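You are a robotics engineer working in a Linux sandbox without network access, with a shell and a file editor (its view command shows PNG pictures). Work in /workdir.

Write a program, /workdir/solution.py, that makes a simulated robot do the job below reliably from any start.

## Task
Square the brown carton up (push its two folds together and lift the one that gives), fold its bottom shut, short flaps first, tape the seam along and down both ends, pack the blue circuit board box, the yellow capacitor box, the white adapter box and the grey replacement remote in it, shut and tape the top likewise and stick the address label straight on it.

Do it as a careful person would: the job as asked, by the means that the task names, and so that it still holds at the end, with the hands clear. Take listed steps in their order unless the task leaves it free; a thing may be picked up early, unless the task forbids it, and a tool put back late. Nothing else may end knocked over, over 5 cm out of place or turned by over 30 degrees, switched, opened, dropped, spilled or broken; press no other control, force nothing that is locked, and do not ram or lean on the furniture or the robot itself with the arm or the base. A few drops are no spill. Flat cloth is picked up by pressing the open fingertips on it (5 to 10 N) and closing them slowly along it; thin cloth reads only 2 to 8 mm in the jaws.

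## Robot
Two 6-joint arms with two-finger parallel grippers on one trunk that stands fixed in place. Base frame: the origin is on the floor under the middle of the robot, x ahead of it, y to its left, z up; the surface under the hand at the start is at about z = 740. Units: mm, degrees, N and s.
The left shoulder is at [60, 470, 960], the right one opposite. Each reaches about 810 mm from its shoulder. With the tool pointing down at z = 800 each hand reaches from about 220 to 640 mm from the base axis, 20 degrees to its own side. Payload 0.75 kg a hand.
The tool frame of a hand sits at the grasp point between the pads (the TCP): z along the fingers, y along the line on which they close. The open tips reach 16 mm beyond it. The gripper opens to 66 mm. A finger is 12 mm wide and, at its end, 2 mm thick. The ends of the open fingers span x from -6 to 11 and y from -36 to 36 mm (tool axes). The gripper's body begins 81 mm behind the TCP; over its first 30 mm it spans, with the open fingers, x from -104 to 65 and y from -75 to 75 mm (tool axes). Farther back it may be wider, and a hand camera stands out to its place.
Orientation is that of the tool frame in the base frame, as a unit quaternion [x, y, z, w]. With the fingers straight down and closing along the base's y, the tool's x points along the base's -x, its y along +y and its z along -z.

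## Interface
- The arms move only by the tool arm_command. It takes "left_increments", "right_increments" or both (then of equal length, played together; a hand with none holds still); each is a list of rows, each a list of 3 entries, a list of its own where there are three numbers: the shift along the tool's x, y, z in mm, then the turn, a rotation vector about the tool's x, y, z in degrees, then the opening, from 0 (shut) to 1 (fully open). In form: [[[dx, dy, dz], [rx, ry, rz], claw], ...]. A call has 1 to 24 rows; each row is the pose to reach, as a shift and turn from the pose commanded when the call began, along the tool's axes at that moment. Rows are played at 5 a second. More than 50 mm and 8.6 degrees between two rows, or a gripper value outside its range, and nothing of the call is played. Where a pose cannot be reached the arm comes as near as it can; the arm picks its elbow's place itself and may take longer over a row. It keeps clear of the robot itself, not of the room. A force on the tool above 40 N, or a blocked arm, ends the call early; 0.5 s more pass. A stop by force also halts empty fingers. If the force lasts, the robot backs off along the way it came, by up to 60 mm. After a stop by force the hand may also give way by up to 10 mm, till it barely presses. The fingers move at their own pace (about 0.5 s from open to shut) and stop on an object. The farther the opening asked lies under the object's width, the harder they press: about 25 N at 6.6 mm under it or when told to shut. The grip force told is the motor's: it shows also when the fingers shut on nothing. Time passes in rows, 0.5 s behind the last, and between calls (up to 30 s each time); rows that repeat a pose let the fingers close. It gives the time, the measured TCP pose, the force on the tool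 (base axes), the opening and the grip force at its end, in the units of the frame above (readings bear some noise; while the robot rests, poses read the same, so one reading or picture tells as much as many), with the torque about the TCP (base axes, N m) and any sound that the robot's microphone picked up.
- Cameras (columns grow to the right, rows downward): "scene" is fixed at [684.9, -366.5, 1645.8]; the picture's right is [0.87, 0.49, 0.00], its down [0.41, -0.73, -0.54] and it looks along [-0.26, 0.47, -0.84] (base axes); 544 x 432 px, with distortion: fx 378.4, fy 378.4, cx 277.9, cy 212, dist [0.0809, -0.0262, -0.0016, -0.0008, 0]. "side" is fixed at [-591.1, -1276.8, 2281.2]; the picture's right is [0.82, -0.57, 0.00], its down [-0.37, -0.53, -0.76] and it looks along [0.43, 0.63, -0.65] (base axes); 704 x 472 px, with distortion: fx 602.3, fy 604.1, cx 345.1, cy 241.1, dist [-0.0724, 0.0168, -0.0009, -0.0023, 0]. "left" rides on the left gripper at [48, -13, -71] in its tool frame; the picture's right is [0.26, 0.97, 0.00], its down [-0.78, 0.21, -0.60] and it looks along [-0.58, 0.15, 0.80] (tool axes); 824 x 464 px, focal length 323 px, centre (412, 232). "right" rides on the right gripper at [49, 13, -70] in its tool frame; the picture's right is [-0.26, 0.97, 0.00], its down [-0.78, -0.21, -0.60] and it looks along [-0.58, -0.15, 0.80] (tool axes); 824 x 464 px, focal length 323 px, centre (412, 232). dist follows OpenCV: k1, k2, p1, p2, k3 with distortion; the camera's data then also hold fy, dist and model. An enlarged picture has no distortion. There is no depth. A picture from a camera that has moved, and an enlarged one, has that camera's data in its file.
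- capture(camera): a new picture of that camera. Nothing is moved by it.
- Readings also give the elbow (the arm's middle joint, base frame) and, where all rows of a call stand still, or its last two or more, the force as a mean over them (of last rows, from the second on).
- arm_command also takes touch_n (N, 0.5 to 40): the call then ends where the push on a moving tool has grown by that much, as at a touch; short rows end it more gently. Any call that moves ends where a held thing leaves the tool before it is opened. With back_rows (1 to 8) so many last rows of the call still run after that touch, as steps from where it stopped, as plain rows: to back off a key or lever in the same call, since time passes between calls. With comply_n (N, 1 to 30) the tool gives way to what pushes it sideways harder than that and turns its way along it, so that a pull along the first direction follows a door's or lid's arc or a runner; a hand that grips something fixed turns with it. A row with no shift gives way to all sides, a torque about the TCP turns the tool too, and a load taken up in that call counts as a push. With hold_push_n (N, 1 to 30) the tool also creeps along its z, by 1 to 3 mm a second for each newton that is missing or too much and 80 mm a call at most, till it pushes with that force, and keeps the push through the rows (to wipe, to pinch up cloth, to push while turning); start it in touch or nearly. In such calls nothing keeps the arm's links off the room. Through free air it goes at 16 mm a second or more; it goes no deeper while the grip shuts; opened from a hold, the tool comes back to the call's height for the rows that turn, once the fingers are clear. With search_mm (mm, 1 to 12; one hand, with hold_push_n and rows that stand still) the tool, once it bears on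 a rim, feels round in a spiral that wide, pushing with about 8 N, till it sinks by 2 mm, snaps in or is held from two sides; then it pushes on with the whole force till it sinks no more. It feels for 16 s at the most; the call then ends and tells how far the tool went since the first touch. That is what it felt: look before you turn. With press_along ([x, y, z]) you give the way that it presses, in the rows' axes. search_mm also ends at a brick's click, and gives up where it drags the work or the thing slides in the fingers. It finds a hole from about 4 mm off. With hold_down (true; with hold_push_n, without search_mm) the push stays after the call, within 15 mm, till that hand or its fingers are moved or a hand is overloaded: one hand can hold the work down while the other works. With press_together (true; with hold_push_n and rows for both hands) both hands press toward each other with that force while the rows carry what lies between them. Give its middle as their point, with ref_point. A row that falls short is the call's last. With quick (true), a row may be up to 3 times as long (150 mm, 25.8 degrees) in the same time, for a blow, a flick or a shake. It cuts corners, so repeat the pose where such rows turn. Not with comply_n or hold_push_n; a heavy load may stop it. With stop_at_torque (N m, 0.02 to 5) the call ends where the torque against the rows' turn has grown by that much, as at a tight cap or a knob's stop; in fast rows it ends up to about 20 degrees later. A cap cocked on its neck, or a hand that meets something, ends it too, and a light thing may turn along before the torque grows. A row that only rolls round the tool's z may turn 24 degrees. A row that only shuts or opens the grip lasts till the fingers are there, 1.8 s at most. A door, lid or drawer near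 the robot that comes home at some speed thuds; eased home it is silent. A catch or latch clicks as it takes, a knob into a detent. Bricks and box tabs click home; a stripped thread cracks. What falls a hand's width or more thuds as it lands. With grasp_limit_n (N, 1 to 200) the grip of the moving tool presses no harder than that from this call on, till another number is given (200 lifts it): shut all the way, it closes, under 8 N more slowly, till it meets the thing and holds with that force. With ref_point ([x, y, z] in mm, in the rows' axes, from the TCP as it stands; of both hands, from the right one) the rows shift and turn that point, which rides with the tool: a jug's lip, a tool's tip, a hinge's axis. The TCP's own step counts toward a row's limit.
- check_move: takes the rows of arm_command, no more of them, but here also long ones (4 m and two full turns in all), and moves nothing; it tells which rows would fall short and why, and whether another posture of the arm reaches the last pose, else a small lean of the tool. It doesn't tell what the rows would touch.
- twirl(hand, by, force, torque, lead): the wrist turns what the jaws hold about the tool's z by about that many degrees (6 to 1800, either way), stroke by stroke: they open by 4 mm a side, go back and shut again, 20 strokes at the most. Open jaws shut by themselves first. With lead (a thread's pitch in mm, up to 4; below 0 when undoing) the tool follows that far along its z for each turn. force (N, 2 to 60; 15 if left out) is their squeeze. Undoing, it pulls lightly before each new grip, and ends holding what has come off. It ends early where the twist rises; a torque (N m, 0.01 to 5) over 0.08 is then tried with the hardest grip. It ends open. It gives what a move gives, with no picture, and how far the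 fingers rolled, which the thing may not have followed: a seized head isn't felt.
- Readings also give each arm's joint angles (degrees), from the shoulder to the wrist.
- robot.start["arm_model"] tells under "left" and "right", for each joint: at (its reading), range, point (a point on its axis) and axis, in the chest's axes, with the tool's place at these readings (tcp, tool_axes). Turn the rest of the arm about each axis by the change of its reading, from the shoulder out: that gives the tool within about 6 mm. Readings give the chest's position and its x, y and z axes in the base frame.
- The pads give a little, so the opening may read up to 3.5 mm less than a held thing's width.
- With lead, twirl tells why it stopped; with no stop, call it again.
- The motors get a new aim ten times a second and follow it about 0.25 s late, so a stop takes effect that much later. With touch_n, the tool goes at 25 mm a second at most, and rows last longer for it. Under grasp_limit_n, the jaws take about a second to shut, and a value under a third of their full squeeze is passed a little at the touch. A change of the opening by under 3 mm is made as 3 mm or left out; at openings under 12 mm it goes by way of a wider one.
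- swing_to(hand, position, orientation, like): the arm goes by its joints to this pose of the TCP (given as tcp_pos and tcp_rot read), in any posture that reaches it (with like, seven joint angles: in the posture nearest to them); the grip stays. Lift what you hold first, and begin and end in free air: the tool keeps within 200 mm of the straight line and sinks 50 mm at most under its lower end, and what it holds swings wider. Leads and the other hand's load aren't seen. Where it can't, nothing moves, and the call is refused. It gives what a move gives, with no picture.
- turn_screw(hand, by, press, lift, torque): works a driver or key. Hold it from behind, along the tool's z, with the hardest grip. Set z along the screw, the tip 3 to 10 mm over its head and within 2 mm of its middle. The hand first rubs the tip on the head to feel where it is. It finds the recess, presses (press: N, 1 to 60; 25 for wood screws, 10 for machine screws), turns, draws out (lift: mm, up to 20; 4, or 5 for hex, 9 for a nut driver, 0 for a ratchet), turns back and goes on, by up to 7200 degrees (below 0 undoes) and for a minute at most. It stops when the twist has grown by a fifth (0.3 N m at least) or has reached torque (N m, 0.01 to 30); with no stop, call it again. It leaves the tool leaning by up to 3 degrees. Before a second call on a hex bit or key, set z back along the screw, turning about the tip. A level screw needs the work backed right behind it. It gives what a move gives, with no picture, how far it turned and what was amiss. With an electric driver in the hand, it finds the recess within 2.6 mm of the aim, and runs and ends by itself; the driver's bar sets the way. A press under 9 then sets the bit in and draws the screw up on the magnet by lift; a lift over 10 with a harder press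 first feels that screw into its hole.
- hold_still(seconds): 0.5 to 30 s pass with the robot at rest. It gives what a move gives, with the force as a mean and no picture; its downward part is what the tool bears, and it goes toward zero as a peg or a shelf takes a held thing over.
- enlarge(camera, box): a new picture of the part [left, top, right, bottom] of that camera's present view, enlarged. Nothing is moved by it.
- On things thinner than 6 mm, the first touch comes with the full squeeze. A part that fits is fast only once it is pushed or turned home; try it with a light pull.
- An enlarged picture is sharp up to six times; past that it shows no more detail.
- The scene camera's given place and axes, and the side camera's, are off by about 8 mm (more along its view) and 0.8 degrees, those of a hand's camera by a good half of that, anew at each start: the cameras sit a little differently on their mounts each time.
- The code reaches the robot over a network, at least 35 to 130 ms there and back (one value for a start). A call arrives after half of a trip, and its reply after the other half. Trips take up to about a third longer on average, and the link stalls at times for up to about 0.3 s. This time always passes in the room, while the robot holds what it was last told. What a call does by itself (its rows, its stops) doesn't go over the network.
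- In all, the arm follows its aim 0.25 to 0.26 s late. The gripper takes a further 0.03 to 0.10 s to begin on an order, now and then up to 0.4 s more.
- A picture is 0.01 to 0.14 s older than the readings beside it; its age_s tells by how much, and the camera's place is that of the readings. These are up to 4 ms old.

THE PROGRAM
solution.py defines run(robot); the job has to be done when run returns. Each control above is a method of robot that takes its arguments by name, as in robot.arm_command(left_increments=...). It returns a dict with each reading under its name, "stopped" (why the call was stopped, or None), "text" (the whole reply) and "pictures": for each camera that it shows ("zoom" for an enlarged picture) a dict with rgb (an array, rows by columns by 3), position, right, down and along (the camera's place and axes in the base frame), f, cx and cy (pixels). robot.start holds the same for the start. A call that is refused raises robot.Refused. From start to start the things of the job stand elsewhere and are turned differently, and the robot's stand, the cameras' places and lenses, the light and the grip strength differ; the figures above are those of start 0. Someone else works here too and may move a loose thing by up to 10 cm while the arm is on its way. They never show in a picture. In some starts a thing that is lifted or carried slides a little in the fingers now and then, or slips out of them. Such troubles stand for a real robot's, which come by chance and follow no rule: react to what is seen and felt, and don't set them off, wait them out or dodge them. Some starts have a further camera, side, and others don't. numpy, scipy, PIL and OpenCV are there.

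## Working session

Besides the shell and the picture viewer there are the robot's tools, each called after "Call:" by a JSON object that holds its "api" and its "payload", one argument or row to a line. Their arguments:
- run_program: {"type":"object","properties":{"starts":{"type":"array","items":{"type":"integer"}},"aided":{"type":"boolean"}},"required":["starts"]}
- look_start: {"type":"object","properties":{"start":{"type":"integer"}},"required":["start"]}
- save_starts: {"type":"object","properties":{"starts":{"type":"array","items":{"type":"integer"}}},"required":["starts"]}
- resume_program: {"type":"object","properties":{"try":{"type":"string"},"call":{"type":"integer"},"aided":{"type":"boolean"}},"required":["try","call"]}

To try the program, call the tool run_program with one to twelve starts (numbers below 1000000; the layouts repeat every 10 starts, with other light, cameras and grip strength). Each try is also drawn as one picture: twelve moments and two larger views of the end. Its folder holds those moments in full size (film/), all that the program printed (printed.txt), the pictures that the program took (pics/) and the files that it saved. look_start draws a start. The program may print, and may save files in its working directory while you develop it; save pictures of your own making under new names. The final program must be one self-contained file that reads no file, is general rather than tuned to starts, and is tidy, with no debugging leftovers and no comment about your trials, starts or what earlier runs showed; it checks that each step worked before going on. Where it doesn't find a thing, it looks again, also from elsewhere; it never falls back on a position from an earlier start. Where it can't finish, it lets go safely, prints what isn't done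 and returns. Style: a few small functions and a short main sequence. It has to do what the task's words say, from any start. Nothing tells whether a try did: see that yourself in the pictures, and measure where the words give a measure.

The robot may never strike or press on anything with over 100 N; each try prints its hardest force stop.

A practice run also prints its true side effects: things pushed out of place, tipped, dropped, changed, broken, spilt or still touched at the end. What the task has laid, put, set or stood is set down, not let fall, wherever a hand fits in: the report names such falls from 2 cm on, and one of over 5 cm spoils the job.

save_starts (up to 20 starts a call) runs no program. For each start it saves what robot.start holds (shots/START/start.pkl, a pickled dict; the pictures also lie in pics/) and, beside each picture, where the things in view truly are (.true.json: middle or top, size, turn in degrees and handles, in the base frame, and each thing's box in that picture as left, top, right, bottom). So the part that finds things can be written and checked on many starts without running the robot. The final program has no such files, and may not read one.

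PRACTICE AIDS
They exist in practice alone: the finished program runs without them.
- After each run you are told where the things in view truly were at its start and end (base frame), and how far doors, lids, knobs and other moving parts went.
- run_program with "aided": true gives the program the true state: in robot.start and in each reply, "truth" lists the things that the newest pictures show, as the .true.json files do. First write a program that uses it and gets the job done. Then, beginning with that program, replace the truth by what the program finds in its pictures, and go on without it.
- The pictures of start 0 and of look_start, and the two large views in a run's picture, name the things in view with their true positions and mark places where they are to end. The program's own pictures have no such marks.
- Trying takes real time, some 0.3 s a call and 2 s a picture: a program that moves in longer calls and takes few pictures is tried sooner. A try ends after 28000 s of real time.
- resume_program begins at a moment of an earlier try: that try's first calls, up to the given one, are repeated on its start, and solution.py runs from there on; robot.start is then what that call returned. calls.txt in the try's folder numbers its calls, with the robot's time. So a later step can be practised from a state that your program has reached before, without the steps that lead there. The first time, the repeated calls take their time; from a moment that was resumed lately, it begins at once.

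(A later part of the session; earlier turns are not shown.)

```bash
cd /workdir/dev; wc -l src/*.py; cat src/1_base.py src/2_see.py
```

```text
  324 src/1_base.py
  134 src/2_see.py
  144 src/3_find.py
  125 src/4_gun.py
  339 src/5_carton.py
   81 src/6_tape.py
  196 src/7_pack.py
   69 src/8_main.py
 1412 total
"""Squares up a flat carton, shuts and tapes its bottom, packs it, shuts and tapes its top and labels it.

Units are mm, degrees, N and s; poses are in the base frame. The arms and cameras are first calibrated
against each other. Every later step finds its work in fresh pictures and is checked before the next.
"""
import contextlib
import itertools
import re
from collections import namedtuple

import cv2
import numpy as np
from numpy.linalg import norm
from scipy.optimize import least_squares
from scipy.spatial.transform import Rotation

X, Y, Z = np.eye(3)
TABLE = 740


class Trouble(Exception):
    """A step has failed."""


def tries(trouble, count=3):
    """Count the tries of a loop that is left on success."""
    yield from range(count)
    raise Trouble(trouble)


# ---------------------------------------------------------------- geometry

def vec(*values):
    return np.array(values if len(values) > 1 else values[0], float)


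def unit(v):
    return v / norm(v)


def sin(angle):
    return np.sin(np.radians(angle))


def cos(angle):
    return np.cos(np.radians(angle))


def turn(rotvec):
    return Rotation.from_rotvec(rotvec, degrees=True).as_matrix()


def rotvec(R):
    return Rotation.from_matrix(R).as_rotvec(degrees=True)


def heading(azimuth):
    return vec(cos(azimuth), sin(azimuth), 0)


def azimuth(v):
    return np.degrees(np.arctan2(v[1], v[0]))


def frame(z, x):
    """Axes with the given z, and x as near as can be to the given one."""
    y = unit(np.cross(z, x))
    return np.column_stack([np.cross(y, unit(z)), y, unit(z)])


def leaning(toward, angle):
    """Tool axes with the fingers down and leaning toward a level direction; the jaws close across it."""
    return frame(toward * sin(angle) - Z * cos(angle), -toward * cos(angle) - Z * sin(angle))


# ---------------------------------------------------------------- arms

SHOULDER = {'left': vec(60, 470, 960), 'right': vec(60, -470, 960)}
MIRROR = {'left': vec(-1, 1, 1, -1, 1, -1), 'right': np.ones(6)}
UPPER_ARM, FOREARM, HAND, TIP = vec(60, 0, 300), 300, 200, 16
LOWEST, HIGHEST = vec(-175, -104, 2, -175, 0, -175), vec(175, 70, 178, 175, 126, 175)
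STIFFNESS = vec(2.7, 4.6, 4.0, 1.3, 4.0, 0.25)    # N m per degree
JAWS = 66

Way = namedtuple('Way', 'p R claw push', defaults=(None,) * 4)    # what is None stays as it is


def lifted(way, height):
    return Way(way.p + Z * height, way.R, way.claw)


def backed(way, distance):
    return Way(way.p - way.R[:, 2] * distance, way.R, way.claw)


def tips(point, R, claw=None, push=None):
    """The way that has the fingers' very ends at a point."""
    return Way(point - R[:, 2] * TIP, R, claw, push)


def forward(side, q):
    """The joints' places and axes, and the tool's place and axes, at joint angles q."""
    places, axes, p, R = [], [], SHOULDER[side], np.eye(3)
    links = (0 * Z, UPPER_ARM, 0 * Z, FOREARM * Z, 0 * Z, HAND * Z)
    for angle, axis, link in zip(q, vec(Z, Y, Y, Z, Y, Z) * MIRROR[side][:, None], links):
        places.append(p)
        axes.append(R @ axis)
        R = R @ turn(axis * angle)
        p = p + R @ link
    return vec(places), vec(axes), p, R


def inverse(side, p, R):
    """Joint angles, elbow up and wrist bent forward, for a pose of the tool; the arm stretches if it is too far."""
    def corner(a, b, opposite):
        return np.degrees(np.arccos(np.clip((a * a + b * b - opposite ** 2) / (2 * a * b), -1, 1)))
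    wrist, upper, bent = p - R[:, 2] * HAND - SHOULDER[side], norm(UPPER_ARM), azimuth(UPPER_ARM[[2, 0]])
    q1 = azimuth(wrist)
    q2 = azimuth((wrist[2], norm(wrist[:2]))) - corner(upper, norm(wrist), FOREARM) - bent
    q3 = 180 - corner(upper, FOREARM, norm(wrist)) + bent
    M = (turn(Z * q1) @ turn(Y * (q2 + q3))).T @ R
    return vec(q1, q2, q3, azimuth(M[:, 2]), azimuth((M[2, 2], norm(M[2, :2]))), azimuth(M[2] * (-1, 1, 1))) * MIRROR[side]


def true_pose(side, q, fault):
    """Where the tool is when the motors read q; fault holds the joints' offsets and the shoulder's shift and tilt."""
    p, R = forward(side, q + fault[:6])[2:]
    tilt = turn([*fault[9:11], 0])
    return SHOULDER[side] + fault[6:9] + tilt @ (p - SHOULDER[side]), tilt @ R


class Arm:
    """What one arm has been asked to do, and the order that makes its soft joints do that."""

    def __init__(self, side):
        self.side, self.fault, self.claw = side, np.zeros(17), 1
        self.weight, self.lever = 0, np.zeros(3)    # of a held tool, and from the hand to where that tool works
        self.source = None                          # the way at which a held thing was picked up
        self.adrift = False                         # a row has fallen short, so the robot's aim is not known

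    def restart(self, q, sent):
        self.q, self.sent, self.push = q, sent, np.zeros(3)
        self.p, self.R = true_pose(self.side, q, self.fault)
        self.sense, self.trim = np.zeros(6), np.zeros(6)

    def joints(self, p, R):
        back, base = turn([*self.fault[9:11], 0]).T, SHOULDER[self.side]
        return inverse(self.side, base + back @ (p - base - self.fault[6:9]), back @ R) - self.fault[:6]

    def order(self, p, R, claw, push, share):
        """The pose to command so that the tool gets to p, R and pushes there, given sag and friction."""
        q = self.joints(p, R)
        if np.abs(q - self.q).max() > 60 or (q < LOWEST - 8).any() or (q > HIGHEST + 8).any():
            raise Trouble(f'the {self.side} hand cannot reach {p.round()}')
        self.sense = np.clip(self.sense + (q - self.q) / 0.15, -1, 1)
        self.p, self.R, self.q, self.claw, self.push = p, R, q, claw, push
        places, axes, tool, _ = forward(self.side, q)
        spans = np.diff([*places[[1, 2, 4]], tool], axis=0) @ heading(azimuth(places[4] - places[0])) / 300
        sag = vec(0, 0.15 + spans @ (0.98, 0.7, 0.38), 0.28, 0, 0, 0)
        friction = vec(0.16, max(0.4, 0.6 + spans @ (0.36, 0.29, 0)), 0.42, 0.17, 0.24, 0.17)
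        moments = np.cross(tool + R @ self.lever - places, push * share) + np.cross(tool - places, Z * self.weight)
        aim = q - sag + 0.9 * friction * self.sense + self.trim + (moments * axes).sum(1) / 1000 / STIFFNESS
        return (*forward(self.side, np.clip(aim, LOWEST + 1, HIGHEST - 1))[2:], claw)


def between(start, end, k):
    return start[0] + (end[0] - start[0]) * k, start[1] @ turn(rotvec(start[1].T @ end[1]) * k)


def steps_needed(start, end, shift, angle):
    return int(max(norm(end[0] - start[0]) / shift, norm(rotvec(start[1].T @ end[1])) / angle)) + 1


class Bot:
    """Moves the hands by true poses and takes calibrated pictures."""

    def __init__(self, robot):
        self.robot, self.reply, self.scene_fault = robot, robot.start, np.zeros(6)
        self.gun = self.grip = self.gun_home = None    # where the tape gun lies, how it is held, where it belongs
        self.place, self.rim = WORK_PLACE, ON_LEGS     # where the standing carton was left
        self.feeder = None                             # the middle and axes of the label on its feeder
        self.arm = {side: Arm(side) for side in SHOULDER}
        self.restart()
        self.lens = {name: View(robot.start['pictures'][name]) for name in ('scene', *SHOULDER)}
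        for side, arm in self.arm.items():
            self.lens[side] = self.lens[side].seen_from(*arm.sent)

    def restart(self):
        for side, arm in self.arm.items():
            R = Rotation.from_quat(self.reply[side + '_tcp_rot']).as_matrix()
            arm.restart(self.angles(side), (vec(self.reply[side + '_tcp_pos']), R))

    def angles(self, side):
        return np.delete(self.reply[side + '_joint angles'], 2)

    def pose(self, side):
        return true_pose(side, self.angles(side), self.arm[side].fault)

    def width(self, side):
        return self.reply[side + '_width']

    def move(self, ways, step=30, swing=6):
        """Lead each hand through its list of ways, in step with the other; where a push gets too hard, ease it."""
        arms, legs = [self.arm[side] for side in ways], list(zip(*ways.values()))
        for share in (1, 0.5, 0):
            rows, ends = self.plan(arms, legs, share, step, swing)
            done = self.play(arms, rows)
            if done == len(rows):
                return
            legs = ends[done][0]
            if not ends[done][1] or 'force' not in self.reply['stopped']:
                break
        raise Trouble(self.reply['stopped'].split(';')[0])

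    def plan(self, arms, legs, share, step, swing):
        """The rows of orders, and for each the legs that are left and whether a push is meant there."""
        rows, ends = [[arm.sent for arm in arms]], []
        for n, leg in enumerate(legs):
            starts = [Way(arm.p, arm.R, arm.claw, arm.push) for arm in arms]
            idle = [start if way.p is None else start._replace(push=0 * Z) for start, way in zip(starts, leg)]
            goals = [Way(*(old if new is None else new for old, new in zip(*pair))) for pair in zip(idle, leg)]
            count = max(max(steps_needed(a, b, step, swing), int(norm(b.push - a.push) / 4)) for a, b in zip(starts, goals))
            for k in np.arange(1, count + 1) / count:
                last = rows[-1]
                orders = [arm.order(*between(a, b, k), b.claw, a.push + (b.push - a.push) * k, share)
                          for arm, a, b in zip(arms, starts, goals)]
                parts = max(steps_needed(a, b, 49, 8.5) for a, b in zip(last, orders))
                rows += [[(*between(a, b, (i + 1) / parts), b[2]) for a, b in zip(last, orders)] for i in range(parts)]
                ends += [([goals] + legs[n + 1:], any(way.push.any() for way in starts + goals))] * parts
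        return rows[1:], ends

    def play(self, arms, rows):
        """The number of rows that were played to their end."""
        for first in range(0, len(rows), 24):
            increments, batch = {}, rows[first:first + 24]
            for arm, poses in zip(arms, zip(*batch)):
                p0, R0 = arm.sent
                increments[arm.side + '_increments'] = [
                    [((p - p0) @ R0).tolist(), rotvec(R0.T @ R).tolist(), float(claw)] for p, R, claw in poses]
            self.reply = self.robot.arm_command(**increments)
            for arm, pose in zip(arms, batch[-1]):
                arm.sent = pose[:2]
                arm.adrift |= arm.side + ' hand out of reach' in self.reply['text']
            if self.reply['stopped']:
                self.restart()
                row = re.search(r'row (\d+)', self.reply['stopped'])
                return min(first + (int(row[1]) if row else 24), len(rows)) - 1
        return len(rows)

    def go(self, side, *ways, **pace):
        return self.move({side: ways}, **pace)

    def both(self, *pairs, **pace):
        return self.move(dict(zip(SHOULDER, zip(*pairs))), **pace)

    def shift(self, side, *shifts, **pace):
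        return self.go(side, *[Way(self.arm[side].p + shift) for shift in shifts], **pace)

    def grasp(self, side, claw=0):
        """Shut or open the jaws, and tell how far apart they end."""
        self.go(side, Way(claw=claw), *[Way()] * 4)
        return self.width(side)

    def settle(self, *sides):
        """In free air, take out what the model of sag and friction has missed."""
        for side in sides * 2:
            arm = self.arm[side]
            if norm(self.pose(side)[0] - arm.p) > 1.5:
                miss = arm.q - self.angles(side)
                clear = np.abs(miss) > 0.1
                arm.trim = np.clip(arm.trim + clear * miss * np.where(miss * arm.sense > 0, 1, 0.3), -2, 2)
                arm.sense = np.where(clear, np.sign(miss), arm.sense)
                self.go(side, Way())

    def travel(self, side, way, height=1030):
        """Up to a safe height, over by the joints, and down to the way."""
        def raised(p, R):
            p = vec(p[0], p[1], max(p[2], height))
            wrist = p - R[:, 2] * HAND - SHOULDER[side]
            return p - heading(azimuth(wrist)) * max(0, norm(wrist[:2]) - np.sqrt(565 ** 2 - wrist[2] ** 2)), R
        arm = self.arm[side]
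        q0, q1 = arm.joints(*raised(arm.p, arm.R)), arm.joints(*raised(way.p, way.R))
        shares = np.linspace(0, 1, int(np.abs(q1 - q0).max() / 5) + 2)
        over = [Way(*raised(*true_pose(side, q0 + (q1 - q0) * k, arm.fault))) for k in shares]
        arm.trim = np.zeros(6)
        self.go(side, *over, Way(claw=way.claw), step=40, swing=8)
        if arm.adrift:
            self.reply = self.robot.swing_to(hand=side, position=arm.sent[0].tolist(), like=np.insert(arm.q, 2, 0).tolist(),
                                             orientation=Rotation.from_matrix(arm.sent[1]).as_quat().tolist())
            arm.adrift = False
        return self.go(side, way, step=40, swing=8)

    def wait(self, seconds):
        for _ in range(seconds // 15):
            self.reply = self.robot.hold_still(seconds=15)

    def level(self, height):
        """The calibration leaves all heights open by a common amount; take that much off them."""
        self.scene_fault[2] -= height
        for arm in self.arm.values():
            arm.fault[8] -= height
            arm.p = arm.p - Z * height

    def camera(self, name, q=None):
        """Where a camera is told to be and where it truly is, both as a frame that its lens is fixed in."""
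        if name == 'scene':
            told = self.lens[name].place
            return (told, np.eye(3)), (told + self.scene_fault[:3], turn(self.scene_fault[3:]))
        q, fault = self.angles(name) if q is None else q, self.arm[name].fault
        p, R = true_pose(name, q, fault)
        return forward(name, q)[2:], (p + R @ fault[11:14], R @ turn(fault[14:]))

    def look(self, name, middle, radius):
        """An enlarged view of a ball in space, or None if that camera does not see its middle."""
        told, true = self.camera(name)
        lens = self.lens[name] if name == 'scene' else self.lens[name].moved_to(*true)
        size = vec(lens.rgb.shape[1::-1])
        spot, depth = lens.project(middle), lens.depth(middle)
        if depth < 30 or (spot < 0).any() or (spot > size).any():
            return None
        half = np.clip(lens.f * radius / depth, size[0] / 12, size / 2)
        spot = np.clip(spot, half, size - half)
        box = [int(v) for v in (*(spot - half), *(spot + half))]
        return View(self.robot.enlarge(camera=name, box=box)['pictures']['zoom']).seen_from(*told).moved_to(*true)


# ---------------------------------------------------------------- pictures

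class View:
    """A picture with the place and axes of its camera."""

    def __init__(self, picture):
        self.picture, self.rgb, self.f = picture, picture['rgb'], picture['f']
        self.place = vec(picture['position'])
        self.axes = turn(rotvec(np.column_stack([picture[k] for k in ('right', 'down', 'along')])))

    def moved_to(self, p, R):
        view = View(self.picture)
        view.place, view.axes = p + R @ self.place, R @ self.axes
        return view

    def seen_from(self, p, R):
        return self.moved_to(-p @ R, R.T)

    def depth(self, points):
        return (points - self.place) @ self.axes[:, 2]

    def project(self, points):
        d = (points - self.place) @ self.axes
        return d[..., :2] / np.maximum(d[..., 2:], 1) * self.f + (self.picture['cx'], self.picture['cy'])

    def sample(self, image, points):
        return cv2.remap(image, self.project(points).astype(np.float32), None, cv2.INTER_LINEAR)

    def colours(self):
        """Log brightness, red over green and green over blue, all taken from the grey of the table."""
        mix = vec((1 / 3, 1, 0), (1 / 3, -1, 1), (1 / 3, 0, -1))
        logs = cv2.GaussianBlur((np.log(self.rgb + 8.0) @ mix).astype(np.float32), None, 0.8)
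        grey = (np.abs(logs[..., 1:]).max(2) < 0.17) & (logs[..., 0] > 4.3)
        return logs - (np.median(logs[grey], 0) if grey.sum() > 1000 else np.float32((5, 0, 0)))


def grid(corner, across, down, width, height):
    rows, columns = np.indices((height, width))
    return corner + columns[..., None] * across + rows[..., None] * down


# ---------------------------------------------------------------- calibration

POSTURES = [(5, 15, 75, 5, 90, -50), (5, 10, 130, 105, 65, -125), (10, 20, 115, 100, 95, -20), (5, 25, 90, 80, 90, 25),
            (65, 35, 70, -40, 100, 40), (65, 40, 65, -60, 80, 85), (65, 15, 120, -80, 60, 120),
            (60, 10, 125, -105, 40, 60), (60, 30, 60, -55, 85, -85), (55, 30, 65, -45, 55, -115)]
ARM_SPREAD = [1, 0.3, 0.3, 3, 3, 3] + [5, 4, 2] + [0.2] * 2 + [4] * 3 + [0.3] * 3
SPREAD = vec(ARM_SPREAD * 2 + [7] * 3 + [0.6] * 3)


def features(view):
    """Keypoints, descriptors and rays of the view, laid flat on the back of the bench and on its top."""
    grey, found = cv2.cvtColor(view.rgb, cv2.COLOR_RGB2GRAY), []
    for corner, down, height in ((vec(810, 600, 1060), unit(vec(-0.42, 0, -1)), 400), (vec(750, 600, 760), -X, 520)):
        keys, descriptors = cv2.SIFT_create(1000, enable_precise_upscale=True).detectAndCompute(
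            view.sample(grey, grid(corner, -Y, down, 1300, height)), None)
        spots = vec([key.pt for key in keys]).reshape(-1, 2)
        rays = corner + spots @ vec(-Y, down) - view.place
        found.append((spots, descriptors, rays / norm(rays, axis=1)[:, None]))
    return found


def shared_rays(one, other):
    """Pairs of rays that meet in the same point of some flat thing."""
    for (spots, descriptors, rays), (spots2, descriptors2, rays2) in zip(one, other):
        if min(len(spots), len(spots2)) < 10:
            continue
        pairs = np.array([(a.queryIdx, a.trainIdx) for a, b in cv2.BFMatcher().knnMatch(descriptors, descriptors2, 2)
                          if a.distance < 0.75 * b.distance])
        while len(pairs) >= 10:
            flat = cv2.findHomography(spots[pairs[:, 0]], spots2[pairs[:, 1]], cv2.RANSAC, 1.5, maxIters=400)[1][:, 0] > 0
            if flat.sum() < 10:
                break
            yield from zip(rays[pairs[flat, 0]], rays2[pairs[flat, 1]])
            pairs = pairs[~flat]


def calibrate(bot):
    """Look at the bench from many postures and find the faults of arms and cameras that make all rays meet."""
    shots = []
    for side in SHOULDER:
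        rest(bot)
        for q in POSTURES:
            bot.travel(side, Way(*forward(side, vec(q))[2:], 1), 930)
            bot.go(side, Way())
            shots.append((side, bot.angles(side), View(bot.robot.capture(camera=side)['pictures'][side])))
    rest(bot)
    for spot in [vec(730, y, 870) for y in (-380, -220, 30, 160, 290)] + [vec(600, 480, 790), vec(430, 470, 760), vec(480, -260, 760)]:
        shots += [('scene', None, view) for view in [bot.look('scene', spot, 130)] if view]
    found = [features(view) for _, _, view in shots]
    i, j, ray, ray2 = map(np.array, zip(*[(i, j, *rays) for i, j in itertools.combinations(range(len(shots)), 2)
                                          if shots[i][0] != 'scene' for rays in shared_rays(found[i], found[j])]))

    def gaps(faults):
        bot.arm['left'].fault, bot.arm['right'].fault, bot.scene_fault = np.split(faults, (17, 34))
        places, turns = [], []
        for name, q, view in shots:
            told, true = bot.camera(name, q)
            turns.append(true[1] @ told[1].T)
            places.append(true[0] + turns[-1] @ (view.place - told[0]))
        base = vec(places)[j] - vec(places)[i]
        a, b = np.einsum('nij,nj->ni', vec(turns)[i], ray), np.einsum('nij,nj->ni', vec(turns)[j], ray2)
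        return 320 * (np.cross(base, a) * b).sum(1) / np.hypot(norm(np.cross(base, a), axis=1), norm(np.cross(base, b), axis=1))

    def misfit(faults, pixels):
        e = gaps(faults) / pixels
        return np.r_[e / (1 + e * e) ** 0.4 / 2, faults / SPREAD]

    faults = 0 * SPREAD
    for pixels in (10, 3, 1, 0.4):
        faults = least_squares(misfit, faults, x_scale=SPREAD, max_nfev=8, args=(pixels,)).x
    gap = np.abs(gaps(faults))
    for arm in bot.arm.values():
        arm.p, arm.R = true_pose(arm.side, arm.q, arm.fault)
    note('calibration', len(gap), float(np.median(gap)), int((gap[j >= 20] < 1).sum()), int((gap[(i < 10) & (j >= 10) & (j < 20)] < 1).sum()))
    if np.median(gap) > 0.5:
        raise Trouble('the pictures do not agree')
    bot.level(see_lying(bot, 2, 0.5, 4)[3] - TABLE)


def watching(place, target):
    """The way at which a hand's camera has the target in sight above the fingers."""
    off = target - place - Z * 70
    return Way(place, leaning(unit(off * (1, 1, 0)), azimuth((-off[2], norm(off[:2]))) - 20), 1)


def rest(bot, *sides):
    """Take the hands out of the way and out of the scene camera's sight lines, their own cameras toward the work."""
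    for side in sides or SHOULDER:
        way = watching(vec(380, 330, 1060) if side == 'left' else vec(300, -600, 1060), vec(430, 20, 790))
        if norm(bot.arm[side].p - way.p) > 20:
            bot.travel(side, way)
```

```bash
cd /workdir/dev; cat src/3_find.py src/4_gun.py
```

```text
# ---------------------------------------------------------------- finding things

def best(score, guess, spread, rounds=20):
    """The values about the guess that score highest, by an evolution strategy that is started twice."""
    random, middle = np.random.default_rng(0), vec(guess)
    for width in (1, 0.3):
        shape = np.diag(vec(spread) * width) ** 2
        for _ in range(rounds):
            trials = random.multivariate_normal(0 * middle, shape, 48)
            elite = trials[np.argsort([-score(middle + trial) for trial in trials])[:10]]
            middle, shape = middle + elite.mean(0), 0.55 * shape + 0.045 * elite.T @ elite
    return middle


# A thing's top is drawn as rectangles (x, y, length, width, colour), the first of them its outline.
Thing = namedtuple('Thing', 'name side top marks')
PAPER, TEXT, INK, RED = (0.45, 0, 0), (-0.05, 0, 0), (-0.9, 0, 0), (-0.1, 0.7, 0.05)
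BLUE_BOX = Thing('blue box', 'left', TABLE + 26, [
    (0, 0, 125, 55, (-0.45, -0.42, -0.52)), (0, 0, 86, 33, PAPER), (0, 7.5, 75, 7, TEXT), (0, -6.5, 67, 11, TEXT)])
YELLOW_BOX = Thing('yellow box', 'left', TABLE + 30, [
    (0, 0, 85, 50, (-0.1, 0.2, 0.8)), (0, 0, 58, 30, PAPER), (0, 7, 51, 6, TEXT), (0, -6, 51, 6, TEXT)])
WHITE_BOX = Thing('white box', 'left', TABLE + 34, [
    (0, 0, 90, 52, (0.38, 0, 0)), (0, 0, 62, 31, PAPER), (0, 8, 56, 5, TEXT), (0, -6, 56, 9, TEXT)])
REMOTE = Thing('remote', 'right', TABLE + 19, [
    (0, 0, 150, 42, (0.05, 0, -0.06)), (-23, 0, 23, 23, INK), (-23, 0, 10, 10, PAPER), (58.5, 10, 7, 7, RED),
    (-52.5, -9, 5, 16, RED), (-52.5, 13.5, 5, 7, (-0.4, -0.4, -0.6)), (-52.5, 4.5, 5, 7, (0, 0.2, 0.8)),
    *[(x, y, 7.5, 7.5, INK) for x in (7, 19, 31, 43) for y in (-12, 0, 12)]])
LABEL = Thing('label', 'left', TABLE + 75, [
    (0, 0, 114, 76, (1.1, 0, 0)), (-35, 0, 25, 48, (0.4, 0, 0)), (-6, 7, 4, 48, (0.7, 0, 0)), (46, 9, 5, 44, (0.5, 0, 0))])
MARGIN = 7


def drawing(thing, pixel):
    """Places in a thing's top and the colours there."""
    half = vec(thing.marks[0][2:4]) / 2 + MARGIN
    y, x = np.mgrid[-half[1]:half[1]:0.5, -half[0]:half[0]:0.5]
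    image = np.zeros((*x.shape, 3))
    for u, v, length, width, colour in thing.marks:
        image[(abs(x - u) < length / 2) & (abs(y - v) < width / 2)] = colour
    layers = [cv2.resize(layer, None, fx=0.5 / pixel, fy=0.5 / pixel, interpolation=cv2.INTER_AREA)
              for layer in (np.dstack([x, y, 0 * x]), cv2.GaussianBlur(image, None, 2))]
    return layers[0], layers[1].astype(np.float32)


def find(view, thing, around, radius, ignore=None):
    """The middle and heading of the top that looks most like the thing's, and how alike they are (up to 1)."""
    colours, matches = np.clip(view.colours(), -1, 1), []
    if ignore is not None and view.depth(ignore).min() > 10:
        cv2.fillConvexPoly(colours, cv2.convexHull(np.int32(view.project(ignore))), (0, 0, 0))
    spots, image = drawing(thing, 2)
    size = int(radius + spots[..., 0].max())
    for angle in range(0, 360, 8):
        along, across = 2 * heading(angle), 2 * heading(angle + 90)
        plan = grid(around - (along + across) * size / 2, along, across, size, size)
        fits = cv2.matchTemplate(view.sample(colours, plan) + np.float32(np.random.rand(size, size, 3) / 8), image, cv2.TM_CCOEFF_NORMED)
        _, likeness, _, (column, row) = cv2.minMaxLoc(fits)
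        matches.append((likeness, *(plan[row, column] - turn(Z * angle) @ spots[0, 0]), angle))
    spots, image = drawing(thing, 1)

    def alike(v):
        return cv2.matchTemplate(view.sample(colours, v[:3] + spots @ turn(Z * v[3]).T), image, cv2.TM_CCOEFF_NORMED)[0, 0]

    rough = max(matches)[1:]
    v = best(lambda v: alike(v) - ((v[2] - around[2]) / 60) ** 2, rough, (2, 2, 3, 3), 8)
    return v[:3], v[3], alike(v)


def warmth(colours):
    return np.minimum(colours[..., 1] / 0.2, (colours[..., 1] + colours[..., 2]) / 0.46) * 3 - 1.5


def redness(colours):
    return (colours[..., 1] - colours[..., 2] - 0.2) * 8


def votes(view, hue):
    """From 1 where the picture has a hue to -1 where it has not, and near 0 where the dark robot may hide it."""
    colours = view.colours()
    sure = np.clip(hue(colours), -np.clip(2.5 * colours[..., 0] + 2.5, 0.1, 1), np.clip(2 * colours[..., 0] + 3.6, 0, 1))
    return cv2.resize(sure, None, fx=0.5, fy=0.5, interpolation=cv2.INTER_AREA)


def cover(views, shape, guesses, spread):
    """The values at which a shape (for each hue, its convex parts) best covers the views, and how well (up to 1)."""
    guesses, spread = vec(guesses), vec(spread)
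    maps = [(view, hue, votes(view, hue)) for view in views for hue in shape(guesses[0])]

    def covered(values, measure=np.asarray):
        parts, total = shape(values), 0
        for view, hue, image in maps:
            mask = np.zeros(image.shape, np.uint8)
            for part in parts[hue]:
                cv2.fillConvexPoly(mask, cv2.convexHull(np.int32((view.project(part) - 0.5) * 8)), 1, shift=4)
            total += cv2.countNonZero(mask) * cv2.mean(measure(image), mask)[0]
        return total

    guess = max(guesses, key=covered)
    values = best(lambda v: covered(v) - 30 * norm((v - guess) / spread) ** 2, guess, spread)
    return values, covered(values) / (1 + covered(values, np.abs))


def box(*spans):
    return vec(list(itertools.product(*spans)))


def disc(x, y, radius, heights):
    return vec([(x + radius * cos(a), y + radius * sin(a), z) for a in range(0, 360, 15) for z in heights])


# The gun's axes: from the roller's middle, x away from the handle, y toward the roll, z along the roller.
HANDLE, HUB, ROLL = box((-294, -160), (22.5, 44), (-16, 13)), disc(-105, 59, 36.7, [27.5]), disc(-105, 59, 53.5, [-32, 28])
GUN_MIDDLE = vec(-141.5, 50.5, 29)


def gun_shape(p, G):
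    handle, hub, roll = (p + part @ G.T for part in (HANDLE, HUB, ROLL))
    return {redness: [handle, hub], warmth: [handle, roll]}


LENGTH, WIDTH, HEIGHT, FLAP = 225, 155, 101, 75


def carton_shape(p, C, shear, upper, lower):
    """Walls and flaps about the carton's middle, x along it and z up its tube.

    Flaps go in the order far, near, left, right, by their angle from the wall's plane; at 90 they are shut.
    """
    along, across = X * LENGTH / 2, heading(shear) * WIDTH / 2
    parts = []
    for k, (out, half) in enumerate([(along, across), (-along, across), (across, along), (-across, along)]):
        edge, inward = vec(out + half, out - half), -unit(out - unit(half) * (out @ unit(half)))
        parts.append(np.vstack([edge + Z * HEIGHT / 2, edge - Z * HEIGHT / 2]))
        for up, angle in ((Z, upper[k]), (-Z, lower[k])):
            hinge = edge - vec(unit(half), -unit(half)) * 2 + up * (HEIGHT / 2 + 4 * (k > 1) * sin(angle))
            parts.append(np.vstack([hinge, hinge + FLAP * (up * cos(angle) + inward * sin(angle))]))
    return {warmth: [p + part @ C.T for part in parts]}


def views_of(bot, middle, radius):
    """Pictures of a ball in space from all cameras that are outside it and see it."""
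    views = [bot.look(name, middle, radius) for name in bot.lens if norm(bot.camera(name)[1][0] - middle) > radius]
    return [view for view in views if view]


# ---------------------------------------------------------------- tape gun

GRIP = vec(-195, 33, -4), turn(Y * -46) @ turn(Z * 180) @ leaning(X, 0)    # the tool in the gun's axes
PARKING = vec(168, -176, 862), turn(Z * 21)                                # on the robot's stand
GUN_WEIGHT, ROCKING = 5, 0.007                                             # it rocks in the jaws by so many degrees per N mm


def gun_way(grip, p, G, push=None):
    return Way(p + G @ grip[0], G @ grip[1], None, push)


def see_gun(bot, middle, radius):
    """The pose of the gun where it lies, on the bench or on the stand; None if it is not seen about there."""
    def pose(v):
        return v[:3] - turn(Z * v[3]) @ GUN_MIDDLE, turn(Z * v[3])
    views = [view for name in ('scene', 'right') for view in [bot.look(name, middle, 190 + radius)] if view]
    steps = range(-radius, radius + 1, 30)
    guesses = [(x, y, GUN_MIDDLE[2] + (PARKING[0][2] if x < 190 else TABLE + 29), angle)
               for x, y in middle[:2] + box(steps, steps) for angle in range(0, 360, 20)]
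    v, quality = cover(views, lambda v: gun_shape(*pose(v)), guesses, (20, 20, 4, 10))
    seen('gun', v, quality, views, gun_shape(*pose(v)))
    return pose(v) if quality > 0.6 else None


def feel_gun(bot):
    """See how the gun sits in the jaws, for it creeps under its own weight."""
    def pose(v):
        G = R @ GRIP[1].T @ turn(v[3:])
        return p - G @ v[:3], G
    (p, R), (hold, held) = bot.pose('right'), bot.grip
    views = [bot.look('right', p, 300)]
    v, quality = cover(views, lambda v: gun_shape(*pose(v)), [(*hold, *rotvec(GRIP[1] @ held.T))], (6, 1, 4, 2, 7, 4))
    seen('held', v, quality, views, gun_shape(*pose(v)))
    if quality < 0.6 or bot.width('right') < 17:
        raise Trouble('the tape gun has left the hand')
    bot.grip = v[:3], turn([-v[3], -v[4], 0]) @ GRIP[1]
    bot.arm['right'].lever = -v[:3] @ bot.grip[1]


def seek_gun(bot):
    for spot in [vec(460, -150, 800), vec(400, -280, 800), vec(400, 50, 800), vec(100, -200, 890)]:
        found = see_gun(bot, spot, 150)
        if not found:
            bot.travel('right', watching(vec(spot[0] / 3 + 130, spot[1] - 150, 1060), spot))
            found = see_gun(bot, spot, 150)
        if found:
            return found
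    raise Trouble('the tape gun is nowhere to be seen')


def take_gun(bot):
    """Look again from just above the gun, then take it by the handle and lift it."""
    for _ in tries('the tape gun cannot be taken', 5):
        p, G = bot.gun or seek_gun(bot)
        bot.travel('right', lifted(gun_way(GRIP, p, G), 140)._replace(claw=1), 1000)
        bot.gun = see_gun(bot, p + G @ GUN_MIDDLE, 60)
        if not bot.gun or norm(bot.gun[0] - p) > 30:
            continue
        way = gun_way(GRIP, *bot.gun)
        bot.go('right', lifted(way, 45)._replace(claw=0.8))
        bot.settle('right')
        bot.go('right', way, step=12)
        if 17 < bot.grasp('right') < 27:
            break
        bot.go('right', Way(claw=0.8), Way(), lifted(way, 60))
    bot.grip, bot.arm['right'].weight = (GRIP[0], turn(Y * -8) @ GRIP[1]), GUN_WEIGHT
    bot.gun_home = bot.gun_home or bot.gun
    bot.shift('right', Z * 30, step=8)
    probe('lift', 'gun')
    bot.shift('right', Z * 130, step=20)


def lay_gun(bot, p, G):
    """Set the gun down; its drooping nose lands first and turns it back in the jaws."""
    arm = bot.arm['right']
    bot.go('right', gun_way(GRIP, p + Z * 110, G), step=25)
    feel_gun(bot)
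    grip = bot.grip[0], GRIP[1]
    bot.go('right', gun_way(grip, p + Z * 70, G), step=15)
    bot.settle('right')
    arm.weight, arm.lever = 0, 0 * Z
    bot.go('right', gun_way(grip, p - Z * 2, G, -Z * 2), step=6)
    probe('laid', 'gun')
    bot.grasp('right', 0.8)
    bot.grip = None
    bot.shift('right', Z * 140, step=20)
    bot.gun = see_gun(bot, p + G @ GUN_MIDDLE, 30)
    rest(bot)
    if not bot.gun:
        raise Trouble('the tape gun does not lie where it was put')


def swing_gun(p, G):
    """Ways that take the gun from over where it lies to where it hangs ready, its weight always on one side."""
    start, ready, angle = gun_way(GRIP, p + Z * 140, G).p, vec(330, -330, 1080), azimuth(G[:, 0])
    return [Way(start + (ready - start) * k + Z * 50 * sin(180 * k),
                turn(Z * (angle - (115 + angle) * k)) @ turn(Y * 46 * min(1, 2 * k)) @ GRIP[1]) for k in np.linspace(0, 1, 11)]


def clear_gun_away(bot):
    """The gun lies where the carton is to be worked on, so it waits on the robot's stand."""
    take_gun(bot)
    lay_gun(bot, *PARKING)


def fetch_gun(bot):
    take_gun(bot)
    bot.go('right', *swing_gun(*bot.gun))
    feel_gun(bot)


def park_gun(bot):
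    """Swing the gun back from where it hangs ready, or from wherever on that way it is, and lay it on the stand."""
    ways = swing_gun(*PARKING)
    nearest = np.argmin([norm(rotvec(way.R.T @ bot.arm['right'].R)) for way in ways])
    bot.go('right', *ways[nearest::-1])
    lay_gun(bot, *PARKING)


def return_gun(bot):
    put_box(bot, LABEL_PLACE, SHUT)
    take_gun(bot)
    lay_gun(bot, *bot.gun_home)
```

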